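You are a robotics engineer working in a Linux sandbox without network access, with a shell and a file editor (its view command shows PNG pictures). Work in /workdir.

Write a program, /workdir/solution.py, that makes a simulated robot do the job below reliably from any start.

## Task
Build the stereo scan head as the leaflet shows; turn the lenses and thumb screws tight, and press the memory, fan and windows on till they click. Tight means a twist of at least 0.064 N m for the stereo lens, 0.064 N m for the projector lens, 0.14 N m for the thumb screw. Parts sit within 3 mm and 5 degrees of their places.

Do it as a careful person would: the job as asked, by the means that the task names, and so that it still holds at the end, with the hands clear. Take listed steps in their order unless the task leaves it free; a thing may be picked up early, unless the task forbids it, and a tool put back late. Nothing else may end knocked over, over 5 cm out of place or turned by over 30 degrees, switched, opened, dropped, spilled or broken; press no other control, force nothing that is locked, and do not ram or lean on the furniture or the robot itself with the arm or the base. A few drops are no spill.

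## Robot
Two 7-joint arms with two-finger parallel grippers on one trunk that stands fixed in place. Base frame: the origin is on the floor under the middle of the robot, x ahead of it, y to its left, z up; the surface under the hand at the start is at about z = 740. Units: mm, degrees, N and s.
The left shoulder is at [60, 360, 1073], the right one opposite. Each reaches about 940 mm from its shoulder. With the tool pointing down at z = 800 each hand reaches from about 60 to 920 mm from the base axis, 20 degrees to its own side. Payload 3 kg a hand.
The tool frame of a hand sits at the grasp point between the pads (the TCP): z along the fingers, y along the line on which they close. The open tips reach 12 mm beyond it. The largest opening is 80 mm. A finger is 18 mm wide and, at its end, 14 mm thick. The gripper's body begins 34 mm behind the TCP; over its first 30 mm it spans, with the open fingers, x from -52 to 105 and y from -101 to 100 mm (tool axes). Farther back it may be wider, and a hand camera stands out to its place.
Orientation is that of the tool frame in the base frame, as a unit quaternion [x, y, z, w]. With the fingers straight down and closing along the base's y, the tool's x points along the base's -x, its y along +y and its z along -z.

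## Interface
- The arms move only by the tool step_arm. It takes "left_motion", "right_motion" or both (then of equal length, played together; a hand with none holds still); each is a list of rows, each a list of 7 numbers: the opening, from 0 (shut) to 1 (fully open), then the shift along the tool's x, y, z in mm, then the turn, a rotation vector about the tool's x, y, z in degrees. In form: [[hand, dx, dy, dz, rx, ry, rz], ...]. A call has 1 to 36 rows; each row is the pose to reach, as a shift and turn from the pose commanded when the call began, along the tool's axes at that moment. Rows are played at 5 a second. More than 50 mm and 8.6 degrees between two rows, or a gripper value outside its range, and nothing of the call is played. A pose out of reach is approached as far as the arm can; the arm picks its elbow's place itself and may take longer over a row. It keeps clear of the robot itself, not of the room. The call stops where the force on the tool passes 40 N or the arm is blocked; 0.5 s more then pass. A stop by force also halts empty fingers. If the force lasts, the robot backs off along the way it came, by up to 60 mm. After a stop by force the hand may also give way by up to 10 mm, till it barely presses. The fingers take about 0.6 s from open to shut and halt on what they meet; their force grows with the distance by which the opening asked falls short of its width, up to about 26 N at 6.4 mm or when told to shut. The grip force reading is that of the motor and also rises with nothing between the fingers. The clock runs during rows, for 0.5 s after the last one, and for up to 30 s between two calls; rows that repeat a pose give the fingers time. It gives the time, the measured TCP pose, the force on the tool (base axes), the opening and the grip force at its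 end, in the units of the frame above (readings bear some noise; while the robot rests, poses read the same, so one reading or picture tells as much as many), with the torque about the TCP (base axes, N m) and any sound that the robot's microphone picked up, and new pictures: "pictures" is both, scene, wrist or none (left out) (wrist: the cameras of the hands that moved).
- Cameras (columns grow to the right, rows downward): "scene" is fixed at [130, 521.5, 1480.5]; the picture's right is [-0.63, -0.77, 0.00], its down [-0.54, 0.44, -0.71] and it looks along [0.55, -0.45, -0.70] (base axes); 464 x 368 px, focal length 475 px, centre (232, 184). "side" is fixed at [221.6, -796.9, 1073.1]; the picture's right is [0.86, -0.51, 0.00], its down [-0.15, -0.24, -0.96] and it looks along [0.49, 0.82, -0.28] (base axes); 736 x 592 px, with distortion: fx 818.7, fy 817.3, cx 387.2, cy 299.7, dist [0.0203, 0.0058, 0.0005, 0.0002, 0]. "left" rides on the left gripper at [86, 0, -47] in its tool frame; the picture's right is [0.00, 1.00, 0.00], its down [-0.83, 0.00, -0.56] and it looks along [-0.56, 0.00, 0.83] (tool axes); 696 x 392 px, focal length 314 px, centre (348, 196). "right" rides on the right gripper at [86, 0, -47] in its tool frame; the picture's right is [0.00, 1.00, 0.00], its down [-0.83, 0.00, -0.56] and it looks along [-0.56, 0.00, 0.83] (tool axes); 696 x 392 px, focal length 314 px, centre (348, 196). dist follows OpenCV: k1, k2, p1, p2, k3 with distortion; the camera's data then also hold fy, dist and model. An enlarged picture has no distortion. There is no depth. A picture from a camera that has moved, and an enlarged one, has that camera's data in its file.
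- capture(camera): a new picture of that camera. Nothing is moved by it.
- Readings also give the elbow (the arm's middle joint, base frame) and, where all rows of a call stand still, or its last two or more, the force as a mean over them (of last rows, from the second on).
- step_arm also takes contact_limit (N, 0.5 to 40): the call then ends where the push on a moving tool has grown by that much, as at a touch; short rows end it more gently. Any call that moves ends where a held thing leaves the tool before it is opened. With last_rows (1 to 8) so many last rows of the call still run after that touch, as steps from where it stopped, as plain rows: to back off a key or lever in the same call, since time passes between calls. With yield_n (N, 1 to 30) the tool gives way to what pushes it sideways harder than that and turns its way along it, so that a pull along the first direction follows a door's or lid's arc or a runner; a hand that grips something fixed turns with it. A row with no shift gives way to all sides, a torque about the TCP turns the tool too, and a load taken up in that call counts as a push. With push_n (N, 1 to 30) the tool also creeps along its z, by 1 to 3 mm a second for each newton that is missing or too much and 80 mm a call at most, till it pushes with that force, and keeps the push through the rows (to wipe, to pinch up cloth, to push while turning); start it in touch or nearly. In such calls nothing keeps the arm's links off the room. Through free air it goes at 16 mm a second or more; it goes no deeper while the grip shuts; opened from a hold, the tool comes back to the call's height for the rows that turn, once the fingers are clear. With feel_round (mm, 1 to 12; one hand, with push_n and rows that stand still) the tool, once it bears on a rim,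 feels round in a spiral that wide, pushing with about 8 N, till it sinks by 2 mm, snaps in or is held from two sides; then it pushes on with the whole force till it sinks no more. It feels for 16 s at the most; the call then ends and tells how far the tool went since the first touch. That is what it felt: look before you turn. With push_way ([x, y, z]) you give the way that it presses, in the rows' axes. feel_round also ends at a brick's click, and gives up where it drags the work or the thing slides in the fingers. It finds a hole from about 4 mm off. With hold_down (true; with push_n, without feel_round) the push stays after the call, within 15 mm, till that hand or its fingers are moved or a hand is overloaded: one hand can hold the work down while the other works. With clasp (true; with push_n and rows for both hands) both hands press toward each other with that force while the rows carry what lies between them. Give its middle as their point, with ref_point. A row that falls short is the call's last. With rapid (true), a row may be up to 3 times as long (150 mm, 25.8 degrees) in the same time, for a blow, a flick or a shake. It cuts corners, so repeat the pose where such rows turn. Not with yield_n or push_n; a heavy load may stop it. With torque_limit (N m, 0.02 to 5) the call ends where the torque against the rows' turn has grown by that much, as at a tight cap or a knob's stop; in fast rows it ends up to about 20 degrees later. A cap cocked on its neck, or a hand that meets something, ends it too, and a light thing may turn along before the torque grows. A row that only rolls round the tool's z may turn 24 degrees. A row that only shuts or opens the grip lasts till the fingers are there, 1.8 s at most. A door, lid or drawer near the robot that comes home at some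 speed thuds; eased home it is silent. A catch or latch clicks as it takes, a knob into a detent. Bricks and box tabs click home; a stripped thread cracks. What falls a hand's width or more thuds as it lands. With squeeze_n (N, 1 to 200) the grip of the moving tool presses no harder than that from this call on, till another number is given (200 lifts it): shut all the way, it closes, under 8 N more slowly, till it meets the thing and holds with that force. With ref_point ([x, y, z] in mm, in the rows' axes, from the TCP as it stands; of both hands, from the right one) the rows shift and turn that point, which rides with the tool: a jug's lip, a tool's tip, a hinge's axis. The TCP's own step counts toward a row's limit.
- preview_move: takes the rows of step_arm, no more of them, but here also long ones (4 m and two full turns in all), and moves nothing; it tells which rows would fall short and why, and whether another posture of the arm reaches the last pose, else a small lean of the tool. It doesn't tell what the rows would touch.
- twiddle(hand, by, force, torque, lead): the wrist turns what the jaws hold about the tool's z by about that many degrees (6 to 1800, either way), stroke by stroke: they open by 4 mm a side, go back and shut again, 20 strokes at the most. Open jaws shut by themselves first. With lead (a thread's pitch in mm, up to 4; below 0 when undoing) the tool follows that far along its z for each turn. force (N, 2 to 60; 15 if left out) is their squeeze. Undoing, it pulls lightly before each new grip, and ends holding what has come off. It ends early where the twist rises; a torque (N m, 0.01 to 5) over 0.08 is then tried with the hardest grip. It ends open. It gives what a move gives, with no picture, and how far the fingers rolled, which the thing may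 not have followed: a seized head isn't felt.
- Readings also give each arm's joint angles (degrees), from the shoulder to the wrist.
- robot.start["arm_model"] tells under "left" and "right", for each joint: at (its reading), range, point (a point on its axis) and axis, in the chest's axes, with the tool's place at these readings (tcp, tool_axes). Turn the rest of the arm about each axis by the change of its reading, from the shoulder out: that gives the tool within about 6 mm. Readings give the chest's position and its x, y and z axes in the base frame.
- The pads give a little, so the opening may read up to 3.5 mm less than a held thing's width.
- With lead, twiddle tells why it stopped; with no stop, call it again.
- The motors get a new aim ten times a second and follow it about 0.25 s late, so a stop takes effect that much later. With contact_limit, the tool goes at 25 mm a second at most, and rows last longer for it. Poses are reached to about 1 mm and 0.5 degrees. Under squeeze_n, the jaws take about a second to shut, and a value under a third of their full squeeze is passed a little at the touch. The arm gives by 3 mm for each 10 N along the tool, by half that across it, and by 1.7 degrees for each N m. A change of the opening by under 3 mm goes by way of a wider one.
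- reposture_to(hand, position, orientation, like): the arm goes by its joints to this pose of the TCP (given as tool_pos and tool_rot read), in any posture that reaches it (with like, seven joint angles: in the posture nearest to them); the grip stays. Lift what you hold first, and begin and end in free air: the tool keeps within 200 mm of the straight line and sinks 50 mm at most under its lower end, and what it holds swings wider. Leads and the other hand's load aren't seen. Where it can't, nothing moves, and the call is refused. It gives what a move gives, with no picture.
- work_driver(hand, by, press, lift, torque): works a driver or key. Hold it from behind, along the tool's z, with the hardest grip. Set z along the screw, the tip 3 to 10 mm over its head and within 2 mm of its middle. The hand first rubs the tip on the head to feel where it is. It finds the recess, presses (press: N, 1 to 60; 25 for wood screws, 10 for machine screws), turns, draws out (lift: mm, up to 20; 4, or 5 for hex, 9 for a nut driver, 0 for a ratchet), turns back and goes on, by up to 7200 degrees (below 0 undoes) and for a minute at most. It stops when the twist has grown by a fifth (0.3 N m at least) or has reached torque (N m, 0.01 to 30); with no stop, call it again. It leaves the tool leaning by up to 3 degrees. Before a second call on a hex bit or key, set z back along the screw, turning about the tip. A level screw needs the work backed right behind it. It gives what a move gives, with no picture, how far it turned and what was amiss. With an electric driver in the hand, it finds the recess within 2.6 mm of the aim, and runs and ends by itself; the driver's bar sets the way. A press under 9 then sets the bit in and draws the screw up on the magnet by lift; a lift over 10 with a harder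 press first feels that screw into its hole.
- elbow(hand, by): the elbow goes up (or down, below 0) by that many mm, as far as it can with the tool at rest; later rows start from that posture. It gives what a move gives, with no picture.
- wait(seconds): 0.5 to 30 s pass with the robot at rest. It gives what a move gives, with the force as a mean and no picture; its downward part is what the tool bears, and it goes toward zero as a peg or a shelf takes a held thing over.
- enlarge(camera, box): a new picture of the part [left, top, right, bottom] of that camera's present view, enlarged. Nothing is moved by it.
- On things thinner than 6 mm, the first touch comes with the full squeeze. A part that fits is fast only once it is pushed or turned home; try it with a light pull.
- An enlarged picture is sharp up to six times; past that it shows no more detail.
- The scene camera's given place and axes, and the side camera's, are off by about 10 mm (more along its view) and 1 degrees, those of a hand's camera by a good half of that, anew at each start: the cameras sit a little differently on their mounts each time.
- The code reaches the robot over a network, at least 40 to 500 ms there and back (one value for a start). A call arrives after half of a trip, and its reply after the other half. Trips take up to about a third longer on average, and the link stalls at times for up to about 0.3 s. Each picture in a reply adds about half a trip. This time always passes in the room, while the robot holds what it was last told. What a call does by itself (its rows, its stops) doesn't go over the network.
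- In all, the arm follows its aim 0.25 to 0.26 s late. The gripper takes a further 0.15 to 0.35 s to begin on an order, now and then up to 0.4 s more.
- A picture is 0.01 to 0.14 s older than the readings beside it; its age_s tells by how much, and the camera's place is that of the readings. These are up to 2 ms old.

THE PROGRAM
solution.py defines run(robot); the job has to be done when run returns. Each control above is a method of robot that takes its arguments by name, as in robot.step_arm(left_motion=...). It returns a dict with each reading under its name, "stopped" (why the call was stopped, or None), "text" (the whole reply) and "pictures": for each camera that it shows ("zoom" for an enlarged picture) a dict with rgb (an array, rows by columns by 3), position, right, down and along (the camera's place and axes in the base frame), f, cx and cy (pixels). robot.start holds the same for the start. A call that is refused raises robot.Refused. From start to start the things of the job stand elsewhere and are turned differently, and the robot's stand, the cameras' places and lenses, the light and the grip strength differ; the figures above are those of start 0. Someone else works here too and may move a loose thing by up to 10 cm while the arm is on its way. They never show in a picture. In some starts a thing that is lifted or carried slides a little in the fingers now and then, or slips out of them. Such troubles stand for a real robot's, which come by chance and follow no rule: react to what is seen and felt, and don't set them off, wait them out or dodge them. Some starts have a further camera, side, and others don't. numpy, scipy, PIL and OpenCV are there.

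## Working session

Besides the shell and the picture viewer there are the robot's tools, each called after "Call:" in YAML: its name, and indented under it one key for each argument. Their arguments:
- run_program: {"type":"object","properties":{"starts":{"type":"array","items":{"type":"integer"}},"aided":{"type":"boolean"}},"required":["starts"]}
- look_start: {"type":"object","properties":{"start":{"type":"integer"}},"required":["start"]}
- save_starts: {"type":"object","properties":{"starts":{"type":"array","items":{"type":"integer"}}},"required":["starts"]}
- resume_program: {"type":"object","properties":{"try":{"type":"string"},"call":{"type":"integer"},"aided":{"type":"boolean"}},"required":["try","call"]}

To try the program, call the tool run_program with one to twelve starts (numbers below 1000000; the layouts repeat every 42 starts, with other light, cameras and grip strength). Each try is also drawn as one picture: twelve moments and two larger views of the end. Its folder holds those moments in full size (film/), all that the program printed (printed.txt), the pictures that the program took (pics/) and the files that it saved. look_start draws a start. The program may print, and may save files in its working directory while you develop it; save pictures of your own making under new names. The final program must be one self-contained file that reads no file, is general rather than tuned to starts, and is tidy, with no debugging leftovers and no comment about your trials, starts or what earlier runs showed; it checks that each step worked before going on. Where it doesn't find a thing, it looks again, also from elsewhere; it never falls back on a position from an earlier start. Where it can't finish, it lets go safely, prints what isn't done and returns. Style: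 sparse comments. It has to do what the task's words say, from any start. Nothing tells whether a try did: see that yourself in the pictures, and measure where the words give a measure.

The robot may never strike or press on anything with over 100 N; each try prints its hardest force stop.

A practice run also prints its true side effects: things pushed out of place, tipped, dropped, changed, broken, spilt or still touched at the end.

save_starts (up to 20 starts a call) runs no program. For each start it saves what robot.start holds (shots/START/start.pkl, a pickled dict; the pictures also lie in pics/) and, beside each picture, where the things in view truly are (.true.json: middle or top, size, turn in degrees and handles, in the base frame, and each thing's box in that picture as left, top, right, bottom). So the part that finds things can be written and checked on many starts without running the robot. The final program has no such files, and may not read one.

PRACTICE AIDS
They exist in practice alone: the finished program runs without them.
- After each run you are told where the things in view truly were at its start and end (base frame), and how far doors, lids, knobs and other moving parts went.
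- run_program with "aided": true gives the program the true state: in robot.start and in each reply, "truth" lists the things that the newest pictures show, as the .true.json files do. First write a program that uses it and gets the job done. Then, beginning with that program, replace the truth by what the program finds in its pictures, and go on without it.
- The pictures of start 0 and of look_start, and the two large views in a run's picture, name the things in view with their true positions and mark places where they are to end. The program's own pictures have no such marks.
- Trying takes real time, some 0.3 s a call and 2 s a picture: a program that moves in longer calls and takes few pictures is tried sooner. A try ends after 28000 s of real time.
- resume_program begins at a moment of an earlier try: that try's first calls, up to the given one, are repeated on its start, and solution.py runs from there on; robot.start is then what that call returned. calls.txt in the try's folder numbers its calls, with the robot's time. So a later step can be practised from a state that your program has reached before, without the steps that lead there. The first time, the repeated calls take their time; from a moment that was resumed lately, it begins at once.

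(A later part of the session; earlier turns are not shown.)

Call:
run_program:
  starts: [0,1,2,3,4,5,6,7,8,9]

```text
start 0: the program ran to its end; ended at 773 s after 315 calls; force stops 0; side effects: sc lens0 is still touched; picture: runs/024_start0/film.png
truly, at the start (base frame, mm): scanner chassis middle [696.0, 22.0, 782.0], turned -97.0 degrees; processor board middle [798.0, 235.0, 746.0], turned -90.0 degrees; copper heat sink middle [526.0, 221.0, 750.0], turned -88.0 degrees; camera module middle [567.0, -158.0, 756.0], turned -91.0 degrees; camera module middle [574.0, -298.0, 756.0], turned -72.0 degrees; pattern projector middle [528.0, -381.0, 755.0], turned -105.0 degrees; stripe slide middle [627.0, -261.0, 748.0], turned -71.0 degrees; texture camera middle [815.0, -314.0, 768.0], turned -99.0 degrees; drying cartridge middle [636.0, -391.0, 755.0], turned -91.0 degrees; scanner cover middle [858.0, -14.0, 776.0], turned -99.0 degrees; cooling fan middle [674.0, 274.0, 746.0], turned -79.0 degrees; memory module middle [874.0, 284.0, 770.0], turned -98.0 degrees; stereo lens middle [685.0, -259.0, 757.0], turned -107.0 degrees; stereo lens middle [666.0, -332.0, 757.0], turned -110.0 degrees; projector lens middle [781.0, -251.0, 757.0], turned -111.0 degrees; thumb screw middle [884.0, 359.0, 758.0], turned -98.0 degrees
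truly, at the end (base frame, mm): scanner chassis middle [696.0, 22.0, 782.0], turned -97.0 degrees; processor board middle [704.0, 84.0, 771.0], turned -98.0 degrees; copper heat sink middle [706.0, 96.0, 779.0], turned -98.0 degrees; camera module middle [711.0, 148.0, 808.0], turned -99.0 degrees; camera module middle [680.0, -102.0, 772.0], turned -98.0 degrees; pattern projector middle [694.0, 4.0, 771.0], turned -96.0 degrees; stripe slide middle [693.0, 4.0, 787.0], turned -95.0 degrees; texture camera middle [815.0, -314.0, 768.0], turned -99.0 degrees; drying cartridge middle [636.0, -391.0, 755.0], turned -91.0 degrees; scanner cover middle [858.0, -14.0, 776.0], turned -99.0 degrees; cooling fan middle [706.0, 96.0, 791.0], turned -98.0 degrees; memory module middle [701.0, 62.0, 778.0], turned -97.0 degrees; stereo lens middle [711.0, 149.0, 840.0], turned -102.0 degrees; stereo lens middle [666.0, -332.0, 757.0], turned -110.0 degrees; projector lens middle [694.0, 4.0, 797.0], turned -102.0 degrees; thumb screw middle [884.0, 359.0, 758.0], turned -98.0 degrees
10 Trouble('the camera module is not where it was')

start 1: the program ran to its end; ended at 625 s after 265 calls; force stops 0; side effects: sc beam lens is still touched; picture: runs/024_start1/film.png
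truly, at the start (base frame, mm): scanner chassis middle [694.0, 23.0, 782.0], turned -87.0 degrees; processor board middle [650.0, 308.0, 746.0], turned -90.0 degrees; copper heat sink middle [571.0, 206.0, 750.0], turned -76.0 degrees; camera module middle [580.0, -262.0, 756.0], turned -110.0 degrees; camera module middle [545.0, -341.0, 756.0], turned -82.0 degrees; pattern projector middle [650.0, -434.0, 755.0], turned -109.0 degrees; stripe slide middle [731.0, -370.0, 748.0], turned -107.0 degrees; texture camera middle [663.0, -286.0, 768.0], turned -64.0 degrees; drying cartridge middle [776.0, -395.0, 755.0], turned -58.0 degrees; scanner cover middle [826.0, 38.0, 776.0], turned -87.0 degrees; cooling fan middle [566.0, 277.0, 746.0], turned -120.0 degrees; memory module middle [831.0, 279.0, 770.0], turned -100.0 degrees; stereo lens middle [732.0, -241.0, 757.0], turned -96.0 degrees; stereo lens middle [784.0, -334.0, 757.0], turned -61.0 degrees; projector lens middle [605.0, -182.0, 757.0], turned -51.0 degrees; thumb screw middle [843.0, 353.0, 758.0], turned -100.0 degrees
truly, at the end (base frame, mm): scanner chassis middle [694.0, 23.0, 782.0], turned -87.0 degrees; processor board middle [691.0, 86.0, 771.0], turned -87.0 degrees; copper heat sink middle [690.0, 99.0, 779.0], turned -87.0 degrees; camera module middle [688.0, 148.0, 772.0], turned -86.0 degrees; camera module middle [700.0, -101.0, 772.0], turned -87.0 degrees; pattern projector middle [694.0, 7.0, 816.0], turned -86.0 degrees; stripe slide middle [694.0, 7.0, 833.0], turned -87.0 degrees; texture camera middle [663.0, -286.0, 768.0], turned -64.0 degrees; drying cartridge middle [776.0, -395.0, 755.0], turned -58.0 degrees; scanner cover middle [826.0, 38.0, 776.0], turned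 -87.0 degrees; cooling fan middle [690.0, 99.0, 791.0], turned -87.0 degrees; memory module middle [692.0, 64.0, 778.0], turned -86.0 degrees; stereo lens middle [732.0, -241.0, 757.0], turned -96.0 degrees; stereo lens middle [784.0, -334.0, 757.0], turned -61.0 degrees; projector lens middle [694.0, 7.0, 845.0], turned -32.0 degrees; thumb screw middle [843.0, 353.0, 758.0], turned -100.0 degrees
9 Trouble('the pattern projector is not where it was')

start 2: the program ran to its end; ended at 368 s after 176 calls; force stops 0; side effects: sc camera1 is still touched; picture: runs/024_start2/film.png
truly, at the start (base frame, mm): scanner chassis middle [694.0, -20.0, 782.0], turned -100.0 degrees; processor board middle [669.0, 277.0, 746.0], turned -74.0 degrees; copper heat sink middle [545.0, 195.0, 750.0], turned -72.0 degrees; camera module middle [518.0, -253.0, 756.0], turned -96.0 degrees; camera module middle [529.0, -342.0, 756.0], turned -69.0 degrees; pattern projector middle [615.0, -393.0, 755.0], turned -71.0 degrees; stripe slide middle [577.0, -301.0, 748.0], turned -106.0 degrees; texture camera middle [793.0, -340.0, 768.0], turned -116.0 degrees; drying cartridge middle [845.0, -297.0, 755.0], turned -99.0 degrees; scanner cover middle [858.0, 14.0, 776.0], turned -91.0 degrees; cooling fan middle [535.0, 280.0, 746.0], turned -102.0 degrees; memory module middle [842.0, 254.0, 770.0], turned -106.0 degrees; stereo lens middle [552.0, -192.0, 757.0], turned -99.0 degrees; stereo lens middle [659.0, -288.0, 757.0], turned -96.0 degrees; projector lens middle [782.0, -261.0, 757.0], turned -82.0 degrees; thumb screw middle [863.0, 327.0, 758.0], turned -106.0 degrees
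truly, at the end (base frame, mm): scanner chassis middle [698.0, -22.0, 782.0], turned -99.0 degrees; processor board middle [707.0, 40.0, 771.0], turned -99.0 degrees; copper heat sink middle [709.0, 53.0, 779.0], turned -99.0 degrees; camera module middle [717.0, 102.0, 772.0], turned -98.0 degrees; camera module middle [671.0, -143.0, 797.0], turned -87.0 degrees; pattern projector middle [695.0, -39.0, 771.0], turned -99.0 degrees; stripe slide middle [577.0, -301.0, 748.0], turned -106.0 degrees; texture camera middle [793.0, -340.0, 768.0], turned -116.0 degrees; drying cartridge middle [845.0, -297.0, 755.0], turned -99.0 degrees; scanner cover middle [858.0, 14.0, 776.0], turned -91.0 degrees; cooling fan middle [709.0, 53.0, 791.0], turned -99.0 degrees; memory module middle [703.0, 18.0, 778.0], turned -99.0 degrees; stereo lens middle [552.0, -192.0, 757.0], turned -99.0 degrees; stereo lens middle [659.0, -288.0, 757.0], turned -96.0 degrees; projector lens middle [782.0, -261.0, 757.0], turned -82.0 degrees; thumb screw middle [863.0, 327.0, 758.0], turned -106.0 degrees
7 Trouble('the chassis is not where it was')

start 3: the program ran to its end; ended at 451 s after 216 calls; force stops 0; side effects: sc beam lens is still touched; picture: runs/024_start3/film.png
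truly, at the start (base frame, mm): scanner chassis middle [715.0, 18.0, 782.0], turned -92.0 degrees; processor board middle [661.0, 288.0, 746.0], turned -80.0 degrees; copper heat sink middle [530.0, 162.0, 750.0], turned -111.0 degrees; camera module middle [600.0, -109.0, 756.0], turned -105.0 degrees; camera module middle [561.0, -262.0, 756.0], turned -92.0 degrees; pattern projector middle [690.0, -445.0, 755.0], turned -81.0 degrees; stripe slide middle [674.0, -356.0, 748.0], turned -109.0 degrees; texture camera middle [823.0, -328.0, 768.0], turned -99.0 degrees; drying cartridge middle [778.0, -319.0, 755.0], turned -103.0 degrees; scanner cover middle [857.0, 7.0, 776.0], turned -94.0 degrees; cooling fan middle [529.0, 270.0, 746.0], turned -70.0 degrees; memory module middle [821.0, 314.0, 770.0], turned -92.0 degrees; stereo lens middle [635.0, -167.0, 757.0], turned -69.0 degrees; stereo lens middle [709.0, -236.0, 757.0], turned -86.0 degrees; projector lens middle [824.0, -252.0, 757.0], turned -88.0 degrees; thumb screw middle [823.0, 390.0, 758.0], turned -92.0 degrees
truly, at the end (base frame, mm): scanner chassis middle [715.0, 18.0, 782.0], turned -92.0 degrees; processor board middle [717.0, 81.0, 771.0], turned -92.0 degrees; copper heat sink middle [718.0, 94.0, 779.0], turned -92.0 degrees; camera module middle [719.0, 144.0, 772.0], turned -91.0 degrees; camera module middle [711.0, -107.0, 772.0], turned -91.0 degrees; pattern projector middle [715.0, 3.0, 817.0], turned -91.0 degrees; stripe slide middle [715.0, 3.0, 833.0], turned -91.0 degrees; texture camera middle [823.0, -328.0, 768.0], turned -99.0 degrees; drying cartridge middle [778.0, -319.0, 755.0], turned -103.0 degrees; scanner cover middle [857.0, 7.0, 776.0], turned -94.0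 degrees; cooling fan middle [718.0, 94.0, 791.0], turned -92.0 degrees; memory module middle [717.0, 59.0, 778.0], turned -91.0 degrees; stereo lens middle [635.0, -167.0, 757.0], turned -69.0 degrees; stereo lens middle [709.0, -236.0, 757.0], turned -86.0 degrees; projector lens middle [715.0, 3.0, 845.0], turned -76.0 degrees; thumb screw middle [823.0, 390.0, 758.0], turned -92.0 degrees
9 Trouble('the pattern projector is not where it was')

start 4: the program ran to its end; ended at 470 s after 234 calls; force stops 0; side effects: sc beam lens is still touched; picture: runs/024_start4/film.png
truly, at the start (base frame, mm): scanner chassis middle [649.0, 16.0, 782.0], turned -89.0 degrees; processor board middle [729.0, 226.0, 746.0], turned -93.0 degrees; copper heat sink middle [551.0, 164.0, 750.0], turned -115.0 degrees; camera module middle [535.0, -213.0, 756.0], turned -121.0 degrees; camera module middle [675.0, -300.0, 756.0], turned -100.0 degrees; pattern projector middle [592.0, -410.0, 755.0], turned -60.0 degrees; stripe slide middle [655.0, -391.0, 748.0], turned -71.0 degrees; texture camera middle [608.0, -215.0, 768.0], turned -57.0 degrees; drying cartridge middle [777.0, -312.0, 755.0], turned -118.0 degrees; scanner cover middle [844.0, 8.0, 776.0], turned -83.0 degrees; cooling fan middle [523.0, 247.0, 746.0], turned -100.0 degrees; memory module middle [818.0, 268.0, 770.0], turned -127.0 degrees; stereo lens middle [564.0, -154.0, 757.0], turned -63.0 degrees; stereo lens middle [728.0, -243.0, 757.0], turned -68.0 degrees; projector lens middle [729.0, -137.0, 757.0], turned -73.0 degrees; thumb screw middle [864.0, 329.0, 758.0], turned -127.0 degrees
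truly, at the end (base frame, mm): scanner chassis middle [649.0, 16.0, 782.0], turned -89.0 degrees; processor board middle [648.0, 78.0, 771.0], turned -89.0 degrees; copper heat sink middle [648.0, 91.0, 779.0], turned -90.0 degrees; camera module middle [648.0, 141.0, 772.0], turned -89.0 degrees; camera module middle [650.0, -109.0, 772.0], turned -89.0 degrees; pattern projector middle [650.0, 0.0, 817.0], turned -88.0 degrees; stripe slide middle [650.0, 0.0, 833.0], turned -89.0 degrees; texture camera middle [608.0, -215.0, 768.0], turned -57.0 degrees; drying cartridge middle [777.0, -312.0, 755.0], turned -118.0 degrees; scanner cover middle [844.0, 8.0, 776.0], turned -83.0 degrees; cooling fan middle [648.0, 91.0, 791.0], turned -90.0 degrees; memory module middle [648.0, 56.0, 778.0], turned -89.0 degrees; stereo lens middle [564.0, -154.0, 757.0], turned -63.0 degrees; stereo lens middle [728.0, -243.0, 757.0], turned -68.0 degrees; projector lens middle [650.0, -1.0, 845.0], turned -44.0 degrees; thumb screw middle [864.0, 329.0, 758.0], turned -127.0 degrees
9 Trouble('the pattern projector is not where it was')

start 5: the program ran to its end; ended at 890 s after 303 calls; force stops 0; side effects: sc lens1 is still touched; picture: runs/024_start5/film.png
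truly, at the start (base frame, mm): scanner chassis middle [694.0, -2.0, 782.0], turned -82.0 degrees; processor board middle [681.0, 249.0, 746.0], turned -98.0 degrees; copper heat sink middle [596.0, 112.0, 750.0], turned -88.0 degrees; camera module middle [534.0, -216.0, 756.0], turned -101.0 degrees; camera module middle [520.0, -265.0, 756.0], turned -95.0 degrees; pattern projector middle [540.0, -406.0, 755.0], turned -123.0 degrees; stripe slide middle [635.0, -388.0, 748.0], turned -106.0 degrees; texture camera middle [801.0, -320.0, 768.0], turned -82.0 degrees; drying cartridge middle [849.0, -330.0, 755.0], turned -112.0 degrees; scanner cover middle [829.0, -106.0, 776.0], turned -89.0 degrees; cooling fan middle [547.0, 187.0, 746.0], turned -94.0 degrees; memory module middle [871.0, 253.0, 770.0], turned -58.0 degrees; stereo lens middle [572.0, -167.0, 757.0], turned -93.0 degrees; stereo lens middle [693.0, -238.0, 757.0], turned -89.0 degrees; projector lens middle [745.0, -233.0, 757.0], turned -90.0 degrees; thumb screw middle [831.0, 318.0, 758.0], turned -58.0 degrees
truly, at the end (base frame, mm): scanner chassis middle [692.0, -2.0, 782.0], turned -81.0 degrees; processor board middle [681.0, 59.0, 771.0], turned -81.0 degrees; copper heat sink middle [679.0, 72.0, 779.0], turned -81.0 degrees; camera module middle [672.0, 122.0, 772.0], turned -80.0 degrees; camera module middle [712.0, -126.0, 808.0], turned -84.0 degrees; pattern projector middle [694.0, -20.0, 771.0], turned -81.0 degrees; stripe slide middle [694.0, -20.0, 787.0], turned -81.0 degrees; texture camera middle [801.0, -320.0, 768.0], turned -82.0 degrees; drying cartridge middle [849.0, -330.0, 755.0], turned -112.0 degrees; scanner cover middle [829.0, -106.0, 776.0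], turned -89.0 degrees; cooling fan middle [679.0, 72.0, 791.0], turned -81.0 degrees; memory module middle [685.0, 38.0, 778.0], turned -81.0 degrees; stereo lens middle [672.0, 122.0, 801.0], turned -67.0 degrees; stereo lens middle [712.0, -126.0, 839.0], turned -56.0 degrees; projector lens middle [694.0, -20.0, 797.0], turned 43.0 degrees; thumb screw middle [831.0, 318.0, 758.0], turned -58.0 degrees
11 Trouble('the camera module is not where it was')

start 6: the program ran to its end; ended at 578 s after 246 calls; force stops 0; side effects: sc lens0 is still touched; picture: runs/024_start6/film.png
truly, at the start (base frame, mm): scanner chassis middle [662.0, -6.0, 782.0], turned -92.0 degrees; processor board middle [792.0, 172.0, 746.0], turned -110.0 degrees; copper heat sink middle [582.0, 212.0, 750.0], turned -111.0 degrees; camera module middle [522.0, -227.0, 756.0], turned -96.0 degrees; camera module middle [569.0, -280.0, 756.0], turned -68.0 degrees; pattern projector middle [556.0, -388.0, 755.0], turned -66.0 degrees; stripe slide middle [694.0, -411.0, 748.0], turned -87.0 degrees; texture camera middle [600.0, -329.0, 768.0], turned -112.0 degrees; drying cartridge middle [690.0, -305.0, 755.0], turned -98.0 degrees; scanner cover middle [836.0, -84.0, 776.0], turned -105.0 degrees; cooling fan middle [562.0, 276.0, 746.0], turned -82.0 degrees; memory module middle [838.0, 293.0, 770.0], turned -76.0 degrees; stereo lens middle [656.0, -244.0, 757.0], turned -74.0 degrees; stereo lens middle [679.0, -346.0, 757.0], turned -88.0 degrees; projector lens middle [707.0, -246.0, 757.0], turned -96.0 degrees; thumb screw middle [820.0, 367.0, 758.0], turned -76.0 degrees
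truly, at the end (base frame, mm): scanner chassis middle [661.0, -6.0, 782.0], turned -92.0 degrees; processor board middle [663.0, 57.0, 771.0], turned -92.0 degrees; copper heat sink middle [663.0, 70.0, 779.0], turned -92.0 degrees; camera module middle [666.0, 123.0, 809.0], turned -92.0 degrees; camera module middle [656.0, -130.0, 772.0], turned -92.0 degrees; pattern projector middle [660.0, -24.0, 771.0], turned -91.0 degrees; stripe slide middle [660.0, -24.0, 787.0], turned -92.0 degrees; texture camera middle [600.0, -329.0, 768.0], turned -112.0 degrees; drying cartridge middle [690.0, -305.0, 755.0], turned -98.0 degrees; scanner cover middle [836.0, -84.0, 776.0], turned -105.0 degrees; cooling fan middle [663.0, 70.0, 791.0], turned -91.0 degrees; memory module middle [662.0, 35.0, 778.0], turned -92.0 degrees; stereo lens middle [666.0, 123.0, 840.0], turned -32.0 degrees; stereo lens middle [679.0, -346.0, 757.0], turned -88.0 degrees; projector lens middle [660.0, -24.0, 797.0], turned -23.0 degrees; thumb screw middle [820.0, 367.0, 758.0], turned -77.0 degrees
10 Trouble('the camera module is not where it was')

start 7: the program ran to its end; ended at 495 s after 224 calls; force stops 0; side effects: none; picture: runs/024_start7/film.png
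truly, at the start (base frame, mm): scanner chassis middle [668.0, -10.0, 782.0], turned -80.0 degrees; processor board middle [724.0, 240.0, 746.0], turned -92.0 degrees; copper heat sink middle [520.0, 247.0, 750.0], turned -96.0 degrees; camera module middle [557.0, -244.0, 756.0], turned -64.0 degrees; camera module middle [570.0, -310.0, 756.0], turned -56.0 degrees; pattern projector middle [619.0, -425.0, 755.0], turned -55.0 degrees; stripe slide middle [769.0, -293.0, 748.0], turned -56.0 degrees; texture camera middle [725.0, -315.0, 768.0], turned -97.0 degrees; drying cartridge middle [709.0, -430.0, 755.0], turned -102.0 degrees; scanner cover middle [812.0, -57.0, 776.0], turned -84.0 degrees; cooling fan middle [597.0, 234.0, 746.0], turned -102.0 degrees; memory module middle [861.0, 171.0, 770.0], turned -86.0 degrees; stereo lens middle [650.0, -243.0, 757.0], turned -103.0 degrees; stereo lens middle [647.0, -298.0, 757.0], turned -63.0 degrees; projector lens middle [729.0, -249.0, 757.0], turned -84.0 degrees; thumb screw middle [856.0, 246.0, 758.0], turned -86.0 degrees
truly, at the end (base frame, mm): scanner chassis middle [668.0, -10.0, 782.0], turned -80.0 degrees; processor board middle [658.0, 52.0, 771.0], turned -80.0 degrees; copper heat sink middle [655.0, 65.0, 779.0], turned -80.0 degrees; camera module middle [648.0, 113.0, 772.0], turned -80.0 degrees; camera module middle [689.0, -133.0, 772.0], turned -81.0 degrees; pattern projector middle [671.0, -28.0, 771.0], turned -81.0 degrees; stripe slide middle [769.0, -293.0, 748.0], turned -56.0 degrees; texture camera middle [725.0, -315.0, 768.0], turned -97.0 degrees; drying cartridge middle [709.0, -430.0, 755.0], turned -102.0 degrees; scanner cover middle [812.0, -57.0, 776.0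], turned -84.0 degrees; cooling fan middle [655.0, 65.0, 791.0], turned -80.0 degrees; memory module middle [662.0, 30.0, 779.0], turned -79.0 degrees; stereo lens middle [650.0, -243.0, 757.0], turned -103.0 degrees; stereo lens middle [647.0, -298.0, 757.0], turned -63.0 degrees; projector lens middle [729.0, -249.0, 757.0], turned -84.0 degrees; thumb screw middle [856.0, 246.0, 758.0], turned -86.0 degrees
8 Trouble('the slide is not done')

start 8: the program ran to its end; ended at 568 s after 262 calls; force stops 0; side effects: sc beam lens is still touched; picture: runs/024_start8/film.png
truly, at the start (base frame, mm): scanner chassis middle [674.0, 17.0, 782.0], turned -105.0 degrees; processor board middle [689.0, 299.0, 746.0], turned -108.0 degrees; copper heat sink middle [548.0, 235.0, 750.0], turned -116.0 degrees; camera module middle [689.0, -211.0, 756.0], turned -95.0 degrees; camera module middle [584.0, -315.0, 756.0], turned -94.0 degrees; pattern projector middle [603.0, -419.0, 755.0], turned -106.0 degrees; stripe slide middle [670.0, -424.0, 748.0], turned -106.0 degrees; texture camera middle [785.0, -288.0, 768.0], turned -106.0 degrees; drying cartridge middle [800.0, -366.0, 755.0], turned -100.0 degrees; scanner cover middle [860.0, 42.0, 776.0], turned -83.0 degrees; cooling fan middle [525.0, 337.0, 746.0], turned -84.0 degrees; memory module middle [871.0, 282.0, 770.0], turned -69.0 degrees; stereo lens middle [666.0, -265.0, 757.0], turned -109.0 degrees; stereo lens middle [669.0, -345.0, 757.0], turned -100.0 degrees; projector lens middle [750.0, -219.0, 757.0], turned -108.0 degrees; thumb screw middle [844.0, 353.0, 758.0], turned -69.0 degrees
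truly, at the end (base frame, mm): scanner chassis middle [673.0, 17.0, 782.0], turned -105.0 degrees; processor board middle [689.0, 77.0, 771.0], turned -105.0 degrees; copper heat sink middle [693.0, 90.0, 779.0], turned -105.0 degrees; camera module middle [706.0, 138.0, 772.0], turned -105.0 degrees; camera module middle [641.0, -104.0, 772.0], turned -105.0 degrees; pattern projector middle [669.0, -2.0, 818.0], turned -106.0 degrees; stripe slide middle [669.0, -1.0, 834.0], turned -113.0 degrees; texture camera middle [785.0, -288.0, 768.0], turned -106.0 degrees; drying cartridge middle [800.0, -366.0, 755.0], turned -100.0 degrees; scanner cover middle [860.0, 42.0, 776.0], turned -83.0 degrees; cooling fan middle [693.0, 90.0, 791.0], turned -105.0 degrees; memory module middle [684.0, 56.0, 778.0], turned -106.0 degrees; stereo lens middle [666.0, -265.0, 757.0], turned -109.0 degrees; stereo lens middle [669.0, -345.0, 757.0], turned -100.0 degrees; projector lens middle [670.0, -1.0, 846.0], turned -105.0 degrees; thumb screw middle [844.0, 354.0, 758.0], turned -69.0 degrees
9 Trouble('the pattern projector is not where it was')

start 9: the program ran to its end; ended at 248 s after 114 calls; force stops 0; side effects: sc sink is still touched; picture: runs/024_start9/film.png
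truly, at the start (base frame, mm): scanner chassis middle [702.0, 18.0, 782.0], turned -86.0 degrees; processor board middle [667.0, 292.0, 746.0], turned -98.0 degrees; copper heat sink middle [565.0, 162.0, 750.0], turned -98.0 degrees; camera module middle [545.0, -190.0, 756.0], turned -127.0 degrees; camera module middle [574.0, -278.0, 756.0], turned -83.0 degrees; pattern projector middle [608.0, -421.0, 755.0], turned -68.0 degrees; stripe slide middle [532.0, -393.0, 748.0], turned -125.0 degrees; texture camera middle [820.0, -291.0, 768.0], turned -65.0 degrees; drying cartridge middle [708.0, -344.0, 755.0], turned -106.0 degrees; scanner cover middle [814.0, -18.0, 776.0], turned -89.0 degrees; cooling fan middle [518.0, 230.0, 746.0], turned -94.0 degrees; memory module middle [880.0, 268.0, 770.0], turned -111.0 degrees; stereo lens middle [585.0, -109.0, 757.0], turned -104.0 degrees; stereo lens middle [649.0, -238.0, 757.0], turned -89.0 degrees; projector lens middle [720.0, -246.0, 757.0], turned -103.0 degrees; thumb screw middle [907.0, 339.0, 758.0], turned -111.0 degrees
truly, at the end (base frame, mm): scanner chassis middle [702.0, 18.0, 782.0], turned -86.0 degrees; processor board middle [698.0, 80.0, 771.0], turned -86.0 degrees; copper heat sink middle [698.0, 93.0, 791.0], turned -86.0 degrees; camera module middle [545.0, -190.0, 756.0], turned -127.0 degrees; camera module middle [574.0, -278.0, 756.0], turned -83.0 degrees; pattern projector middle [608.0, -421.0, 755.0], turned -68.0 degrees; stripe slide middle [532.0, -393.0, 748.0], turned -125.0 degrees; texture camera middle [820.0, -291.0, 768.0], turned -65.0 degrees; drying cartridge middle [708.0, -344.0, 755.0], turned -106.0 degrees; scanner cover middle [814.0, -18.0,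 776.0], turned -89.0 degrees; cooling fan middle [518.0, 230.0, 746.0], turned -94.0 degrees; memory module middle [880.0, 268.0, 770.0], turned -111.0 degrees; stereo lens middle [585.0, -109.0, 757.0], turned -104.0 degrees; stereo lens middle [649.0, -238.0, 757.0], turned -89.0 degrees; projector lens middle [720.0, -246.0, 757.0], turned -103.0 degrees; thumb screw middle [907.0, 339.0, 758.0], turned -111.0 degrees
2 Trouble('the heat sink does not go in')
```

```bash
cd /workdir && wc -l src/*.py dev/*.py && ls runs | tail -15
```

```text
   81 src/a_head.py
  284 src/b_vision.py
  191 src/c_things.py
  186 src/d_arm.py
  139 src/e_plan.py
  376 src/f_job.py
   48 dev/base.py
   12 dev/build.py
   32 dev/cal0.py
   15 dev/e_ins.py
   17 dev/e_settle.py
   16 dev/e_tiny.py
   13 dev/e_touch.py
   11 dev/e_tw.py
   18 dev/mont.py
   22 dev/o1.py
   22 dev/o2.py
   27 dev/o3.py
   21 dev/o4.py
   15 dev/o5.py
   20 dev/o6.py
   26 dev/offline.py
   14 dev/t_cal.py
   22 dev/t_cover.py
   23 dev/t_find.py
   30 dev/t_plan.py
   73 dev/tools.py
   76 dev/x_run.py
   21 dev/x_survey.py
 1851 total
019_start0
020_start0
021_start0
022_start0
023_start0
024_start0
024_start1
024_start2
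024_start3
024_start4
024_start5
024_start6
024_start7
024_start8
024_start9
```

```bash
cd /workdir && cat src/a_head.py src/b_vision.py
```

```text
"""Builds the stereo scan head.

Every thing is found by fitting a 3D edge model to the hand cameras' pictures; the same fit calibrates the
cameras and measures how a part sits in the fingers. Poses are 4x4 matrices, in mm.
"""
import collections
import copy
import math

import cv2
import numpy as np
from scipy.spatial.transform import Rotation

TABLE = 740.0


# ---------------------------------------------------------------- poses

def unit(v):
    return v / np.maximum(np.linalg.norm(v, axis=-1, keepdims=True), 1e-9)


def turn(rotvec):
    T = np.eye(4)
    T[:3, :3] = Rotation.from_rotvec(rotvec, degrees=True).as_matrix()
    return T


def pose(x=0.0, y=0.0, z=0.0, yaw=0.0):
    T = turn([0, 0, yaw])
    T[:3, 3] = x, y, z
    return T


def raised(T, height):
    return pose(z=height) @ T


def distance(A, B):
    return math.hypot(*(A[:2, 3] - B[:2, 3]))


def inv(T):
    return np.linalg.inv(T)


def apply(T, points):
    return np.asarray(points, float) @ T[:3, :3].T + T[:3, 3]


def rotvec_of(T):
    return Rotation.from_matrix(T[:3, :3]).as_rotvec(degrees=True)


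def yaw_of(T):
    return math.degrees(math.atan2(T[1, 0], T[0, 0]))


def tilt_of(T):
    return math.degrees(math.acos(np.clip(T[2, 2], -1, 1)))


def wrap(angle, period=360.0):
    return (angle + period / 2) % period - period / 2


def upright(T, z):
    return pose(*T[:2, 3], z, yaw_of(T))


def patch(xs, ys, zs):
    return np.stack(np.meshgrid(xs, ys, zs), -1).reshape(-1, 3).astype(float)


def nudge(T, step):
    """T shifted and turned (radians) along its own axes."""
    D = turn(np.degrees(step[3:6]))
    D[:3, 3] = step[:3]
    return T @ D


# ---------------------------------------------------------------- edge models

def box(w, d, z0, z1, x=0.0, y=0.0):
    return 'box', x, y, w / 2, d / 2, z0, z1


def rod(r, z0, z1, x=0.0, y=0.0):
    return 'rod', x, y, r, r, z0, z1


def rect(w, d, z, x=0.0, y=0.0):
    return box(w, d, z, z, x, y)


def ring(r, z, x=0.0, y=0.0):
    return rod(r, z, z, x, y)


def line(a, b, gap):
    a, b = np.array(a, float), np.array(b, float)
    length = np.linalg.norm(b - a)
    trim = min(1.2, length / 4)
    n = int(np.clip((length - 2 * trim) / gap, 3, 40)) + 1 if length > 2.5 else 0
    along = unit(b - a)
    return a + np.outer(trim + (np.arange(n) + 0.5) / max(n, 1) * (length - 2 * trim), along), np.tile(along, (n, 1))


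def outline(shape, z, gap):
    kind, x, y, a, b = shape[:5]
    if kind == 'rod':
        n = max(12, int(2 * math.pi * a / gap))
        t = (np.arange(n) + 0.5) * 2 * math.pi / n
        return [(np.c_[x + a * np.cos(t), y + a * np.sin(t), np.full(n, z)], np.c_[-np.sin(t), np.cos(t), 0 * t])]
    c = [(x - a, y - b, z), (x + a, y - b, z), (x + a, y + b, z), (x - a, y + b, z)]
    return [line(c[i], c[(i + 1) % 4], gap) for i in range(4)]


def hidden(shape, points, eye, shrink=0.25):
    """Which points the solid hides from the eye."""
    kind, x, y, a, b, z0, z1 = shape
    o = points - [x, y, (z0 + z1) / 2]
    d = eye - points
    d = np.where(np.abs(d) < 1e-6, 1e-6, d)
    half = np.array([a, b, (z1 - z0) / 2]) - shrink
    t0, t1 = (-half - o) / d, (half - o) / d
    near, far = np.minimum(t0, t1).max(1), np.maximum(t0, t1).min(1)
    if kind == 'rod':
        qa, qb = (d[:, :2] ** 2).sum(1), (o[:, :2] * d[:, :2]).sum(1)
        root = np.sqrt(np.maximum(qb ** 2 - qa * ((o[:, :2] ** 2).sum(1) - half[0] ** 2), 0))
        near, far = np.maximum(near, (-qb - root) / qa), np.minimum(far, (-qb + root) / qa)
    return (far > near + 1e-9) & (far > 0) & (near < 1)


class Model:
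    """Solids and flat marks. Those in `mute` only hide what lies behind them."""

    def __init__(self, shapes, mute=(), gap=2.0):
        self.shapes, self.gap = list(shapes), gap
        self.solids = [s for s in list(shapes) + list(mute) if s[6] > s[5]]
        self.fixed = []
        for s in self.shapes:
            kind, x, y, a, b, z0, z1 = s
            parts = outline(s, z1, gap)
            if z1 > z0:
                parts += outline(s, z0, gap)
                if kind == 'box':
                    parts += [line((x + i * a, y + j * b, z0), (x + i * a, y + j * b, z1), gap)
                              for i in (-1, 1) for j in (-1, 1)]
            self.fixed.append(parts)

    def edges(self, eye):
        points, ways, owner = [], [], []
        for i, (s, parts) in enumerate(zip(self.shapes, self.fixed)):
            kind, x, y, r, _, z0, z1 = s
            if kind == 'rod' and z1 > z0:
                towards = math.atan2(eye[1] - y, eye[0] - x)
                spread = math.acos(min(1, r / max(math.hypot(eye[0] - x, eye[1] - y), 1e-6)))
                feet = [(x + r * math.cos(t), y + r * math.sin(t)) for t in (towards - spread, towards + spread)]
                parts = parts + [line((*f, z0), (*f, z1), self.gap) for f in feet]
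            for p, w in parts:
                points.append(p), ways.append(w), owner.append(np.full(len(p), i))
        points, ways, owner = np.concatenate(points), np.concatenate(ways), np.concatenate(owner)
        seen = np.linalg.norm(np.cross(ways, unit(eye - points)), axis=1) > 0.25
        for s in self.solids:
            seen &= ~hidden(s, points, eye)
        return points[seen], ways[seen], owner[seen]


# ---------------------------------------------------------------- pictures

TONES = np.float32([[9, 20, 11], [9, -20, 11], [9, 0, -22]])  # brightness and two colour differences


def sample(image, uv):
    flat = np.asarray(uv, np.float32).reshape(-1, 2)
    padded = np.resize(flat, (len(flat) // 1000 + 1, 1000, 2))
    out = cv2.remap(image, padded, None, cv2.INTER_LINEAR, borderMode=cv2.BORDER_REPLICATE)
    return out.reshape((-1,) + image.shape[2:])[:len(flat)].reshape(uv.shape[:-1] + image.shape[2:])


class View:
    """A picture. `mount` is the camera's shared correction: shift, turn and focal scale."""

    def __init__(self, picture, mount, blockers=()):
        self.rgb = picture['rgb'].astype(np.float32)
        self.tone = cv2.GaussianBlur(np.sqrt(self.rgb + 8) @ TONES, (0, 0), 0.7)
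        self.given = np.eye(4)
        axes = np.array([picture['right'], picture['down'], picture['along']]).T
        self.given[:3, :3] = Rotation.from_matrix(axes).as_matrix()
        self.given[:3, 3] = picture['position']
        self.focal, self.centre = picture['f'], np.array([picture['cx'], picture['cy']]) - 0.5
        self.size = np.array(self.rgb.shape[1::-1])
        self.mount, self.blockers, self.masks = mount, list(blockers), {}

    def colours_only(self):
        view = copy.copy(self)
        view.tone = self.tone * np.float32([0, 1, 1])
        return view

    @property
    def camera(self):
        return nudge(self.given, self.mount)

    @property
    def f(self):
        return self.focal * (1 + self.mount[6])

    def project(self, points):
        q = apply(inv(self.camera), points)
        return self.centre + self.f * q[..., :2] / np.maximum(q[..., 2:], 1.0)

    def on_plane(self, uv, z):
        C = self.camera
        ray = np.concatenate([(np.asarray(uv) - self.centre) / self.f, np.ones(np.shape(uv)[:-1] + (1,))], -1) @ C[:3, :3].T
        return C[:3, 3] + ray * (z - C[2, 3]) / np.minimum(ray[..., 2:], -1e-3)

    def shows(self, points, margin=3):
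        uv, eye = self.project(points), self.camera[:3, 3]
        seen = ((uv > margin) & (uv < self.size - 1 - margin)).all(-1)
        for T, solids in self.blockers:
            local, local_eye = apply(inv(T), points), apply(inv(T), eye)
            for s in solids:
                seen &= ~hidden(s, local, local_eye, 0)
        return seen


# ---------------------------------------------------------------- fitting

class Edges:
    """A model's visible edge points in a view, with their pixels and the pixels' normals."""

    def __init__(self, model, T, view):
        C = view.camera
        points, ways, owner = model.edges(apply(inv(T), C[:3, 3]))
        self.all = len(points)
        points, ways = apply(T, points), ways @ T[:3, :3].T
        seen = view.shows(points)
        self.view, self.points, self.owner = view, points[seen], owner[seen]
        self.uv = view.project(self.points)
        self.way = unit(view.project(self.points + 0.1 * ways[seen]) - self.uv)
        self.normal = self.way[:, ::-1] * [1, -1]
        self.scale = view.f / np.maximum(apply(inv(C), self.points)[:, 2], 1.0)

    def match(self, reach):
        """Looks along each normal for the picture's edge, up to `reach` mm away."""
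        span = np.maximum(reach * self.scale, 1.5)
        n = int(min(2 * span.max(), 40)) + 2 if len(span) else 3
        steps = np.linspace(-1, 1, 2 * n + 1)
        at = self.uv[:, None] + (span[:, None] * steps)[..., None] * self.normal[:, None]
        slope = 0
        for side in (-1.2, 0, 1.2):
            p = at + side * self.way[:, None]
            half = 0.75 * self.normal[:, None]
            slope = slope + sample(self.view.tone, p + half) - sample(self.view.tone, p - half)
        slope = np.linalg.norm(slope, axis=-1) / 3
        inner = slope[:, 1:-1]
        peak = (inner >= slope[:, :-2]) & (inner > slope[:, 2:])
        worth = peak * inner / (inner + 15) * np.exp(-1.2 * steps[1:-1] ** 2)
        k, rows = worth.argmax(1) + 1, np.arange(len(span))
        a, b, c = slope[rows, k - 1], slope[rows, k], slope[rows, k + 1]
        sub = np.clip((a - c) / (2 * np.minimum(a - 2 * b + c, -1e-6)), -0.5, 0.5)
        self.found = self.uv + ((steps[k] + sub / n) * span)[:, None] * self.normal
        self.weight = peak[rows, k - 1] * b ** 2 / (b ** 2 + 8 ** 2)
        return self

    def linearise(self, T):
        """Misses in mm and their derivatives by the thing's pose and by the camera's mount."""
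        C, f = self.view.camera, self.view.f
        q = apply(inv(C), self.points)
        flat = q[:, :2] / q[:, 2:]
        miss = ((self.found - self.view.centre - f * flat) * self.normal).sum(1) / self.scale
        radial = (flat * self.normal).sum(1)
        g = np.c_[self.normal, -radial]
        by_mount = np.c_[-g, -np.cross(q, g), radial * q[:, 2]]
        g = g @ C[:3, :3].T @ T[:3, :3]
        return miss, np.c_[g, np.cross(apply(inv(T), self.points), g)], by_mount

    def trust(self, miss, reach):
        width = np.maximum(0.35 * reach, 0.5 / self.scale)
        return self.weight / (1 + (miss / width) ** 2) ** 2 / (0.3 ** 2 + (0.6 / self.scale) ** 2)


FLAT = np.array([20, 20, 1e-3, 1e-5, 1e-5, 0.5])


def fit(model, T, views, free=FLAT, plane=None, reaches=(2.5, 1.5, 1.0, 0.7)):
    """Refines the pose; `free` is how far it may go along and about the axes of `plane`, else the level ones."""
    plane = pose(*T[:3, 3], yaw_of(T)) if plane is None else plane
    rest, gone = inv(plane) @ T, np.zeros(6)
    for reach in reaches:
        matches = [Edges(model, plane @ rest, v).match(reach) for v in views]
        terms = [m.linearise(plane) for m in matches]
        step = np.zeros(6)
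        for _ in range(4):
            H = np.diag(1 / np.square(free))
            b = -H @ gone
            for m, (miss, J, _) in zip(matches, terms):
                w = m.trust(miss - J @ step, reach)
                H = H + (J.T * w) @ J
                b = b + (J.T * w) @ miss
            step = np.linalg.solve(H, b)
        plane, gone = nudge(plane, step), gone + step
    return plane @ rest


def support(model, T, views):
    """The share of the model's visible edges that the pictures bear out, and the share that is in view."""
    good = seen = every = 0
    for v in views:
        m = Edges(model, T, v).match(0.9)
        miss = m.linearise(T)[0]
        good += (m.weight * np.exp(-(miss / np.maximum(0.6, 1.0 / m.scale)) ** 2)).sum()
        seen, every = seen + len(miss), every + m.all
    return good / max(seen, 1), seen / max(every, 1)


def search(model, T, views, radius, step=1.0, yaws=(0,), plane=None):
    """The best of all shifts up to `radius` and of the given turns, on the level or in the xy plane of `plane`."""
    plane = pose(*T[:3, 3], yaw_of(T)) if plane is None else plane
    axis = np.arange(-radius, radius + step / 2, step)
    grid = patch(axis, axis, [0]) @ plane[:3, :3].T
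    best = -1, T
    for yaw in yaws:
        turned, total, count = plane @ pose(yaw=yaw) @ inv(plane) @ T, np.zeros(len(grid)), 1e-6
        for v in views:
            e = Edges(model, turned, v)
            if not len(e.uv):
                continue
            pick = np.unique(np.linspace(0, len(e.uv) - 1, 130).astype(int))
            uv = v.project(e.points[pick] + grid[:, None])
            half = max(0.9, 0.6 * step * np.median(e.scale)) * e.normal[pick]
            slope = np.linalg.norm(sample(v.tone, uv + half) - sample(v.tone, uv - half), axis=-1)
            total += (slope / (slope + 25)).sum(1)
            count += len(pick)
        k = total.argmax()
        if total[k] / count > best[0]:
            best = total[k] / count, pose(*grid[k]) @ turned
    return best[1]


def adjust(model, T, views, reaches, alone=None):
    """Refines the views' camera mount together with the pose of a thing on the table.

    `alone` gives the poses at which each view by itself shows the thing, while the mount is still far off."""
    mount, prior = views[0].mount, 1 / np.square([8, 8, 10, 0.02, 0.02, 0.02, 0.01, 30, 30, 0.05])
    for reach in reaches:
        terms = []
        for view, A in zip(views, alone or [T] * len(views)):
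            m = Edges(model, A, view).match(reach)
            m.points = apply(T @ inv(A), m.points)
            miss, by_pose, by_mount = m.linearise(T)
            terms.append((m, miss, np.c_[by_mount, by_pose[:, [0, 1, 5]]]))
        step = np.zeros(10)
        for k in range(6):
            H, b = np.diag(prior), -prior * np.r_[mount, 0, 0, 0]
            for m, miss, J in terms:
                w = m.trust(miss - J @ step, 40 / 2 ** k if alone else reach)
                H, b = H + (J.T * w) @ J, b + (J.T * w) @ miss
            step = np.linalg.solve(H, b)
        mount += step[:7]
        T, alone = nudge(T, [*step[7:9], 0, 0, 0, step[9]]), None
    return T
```

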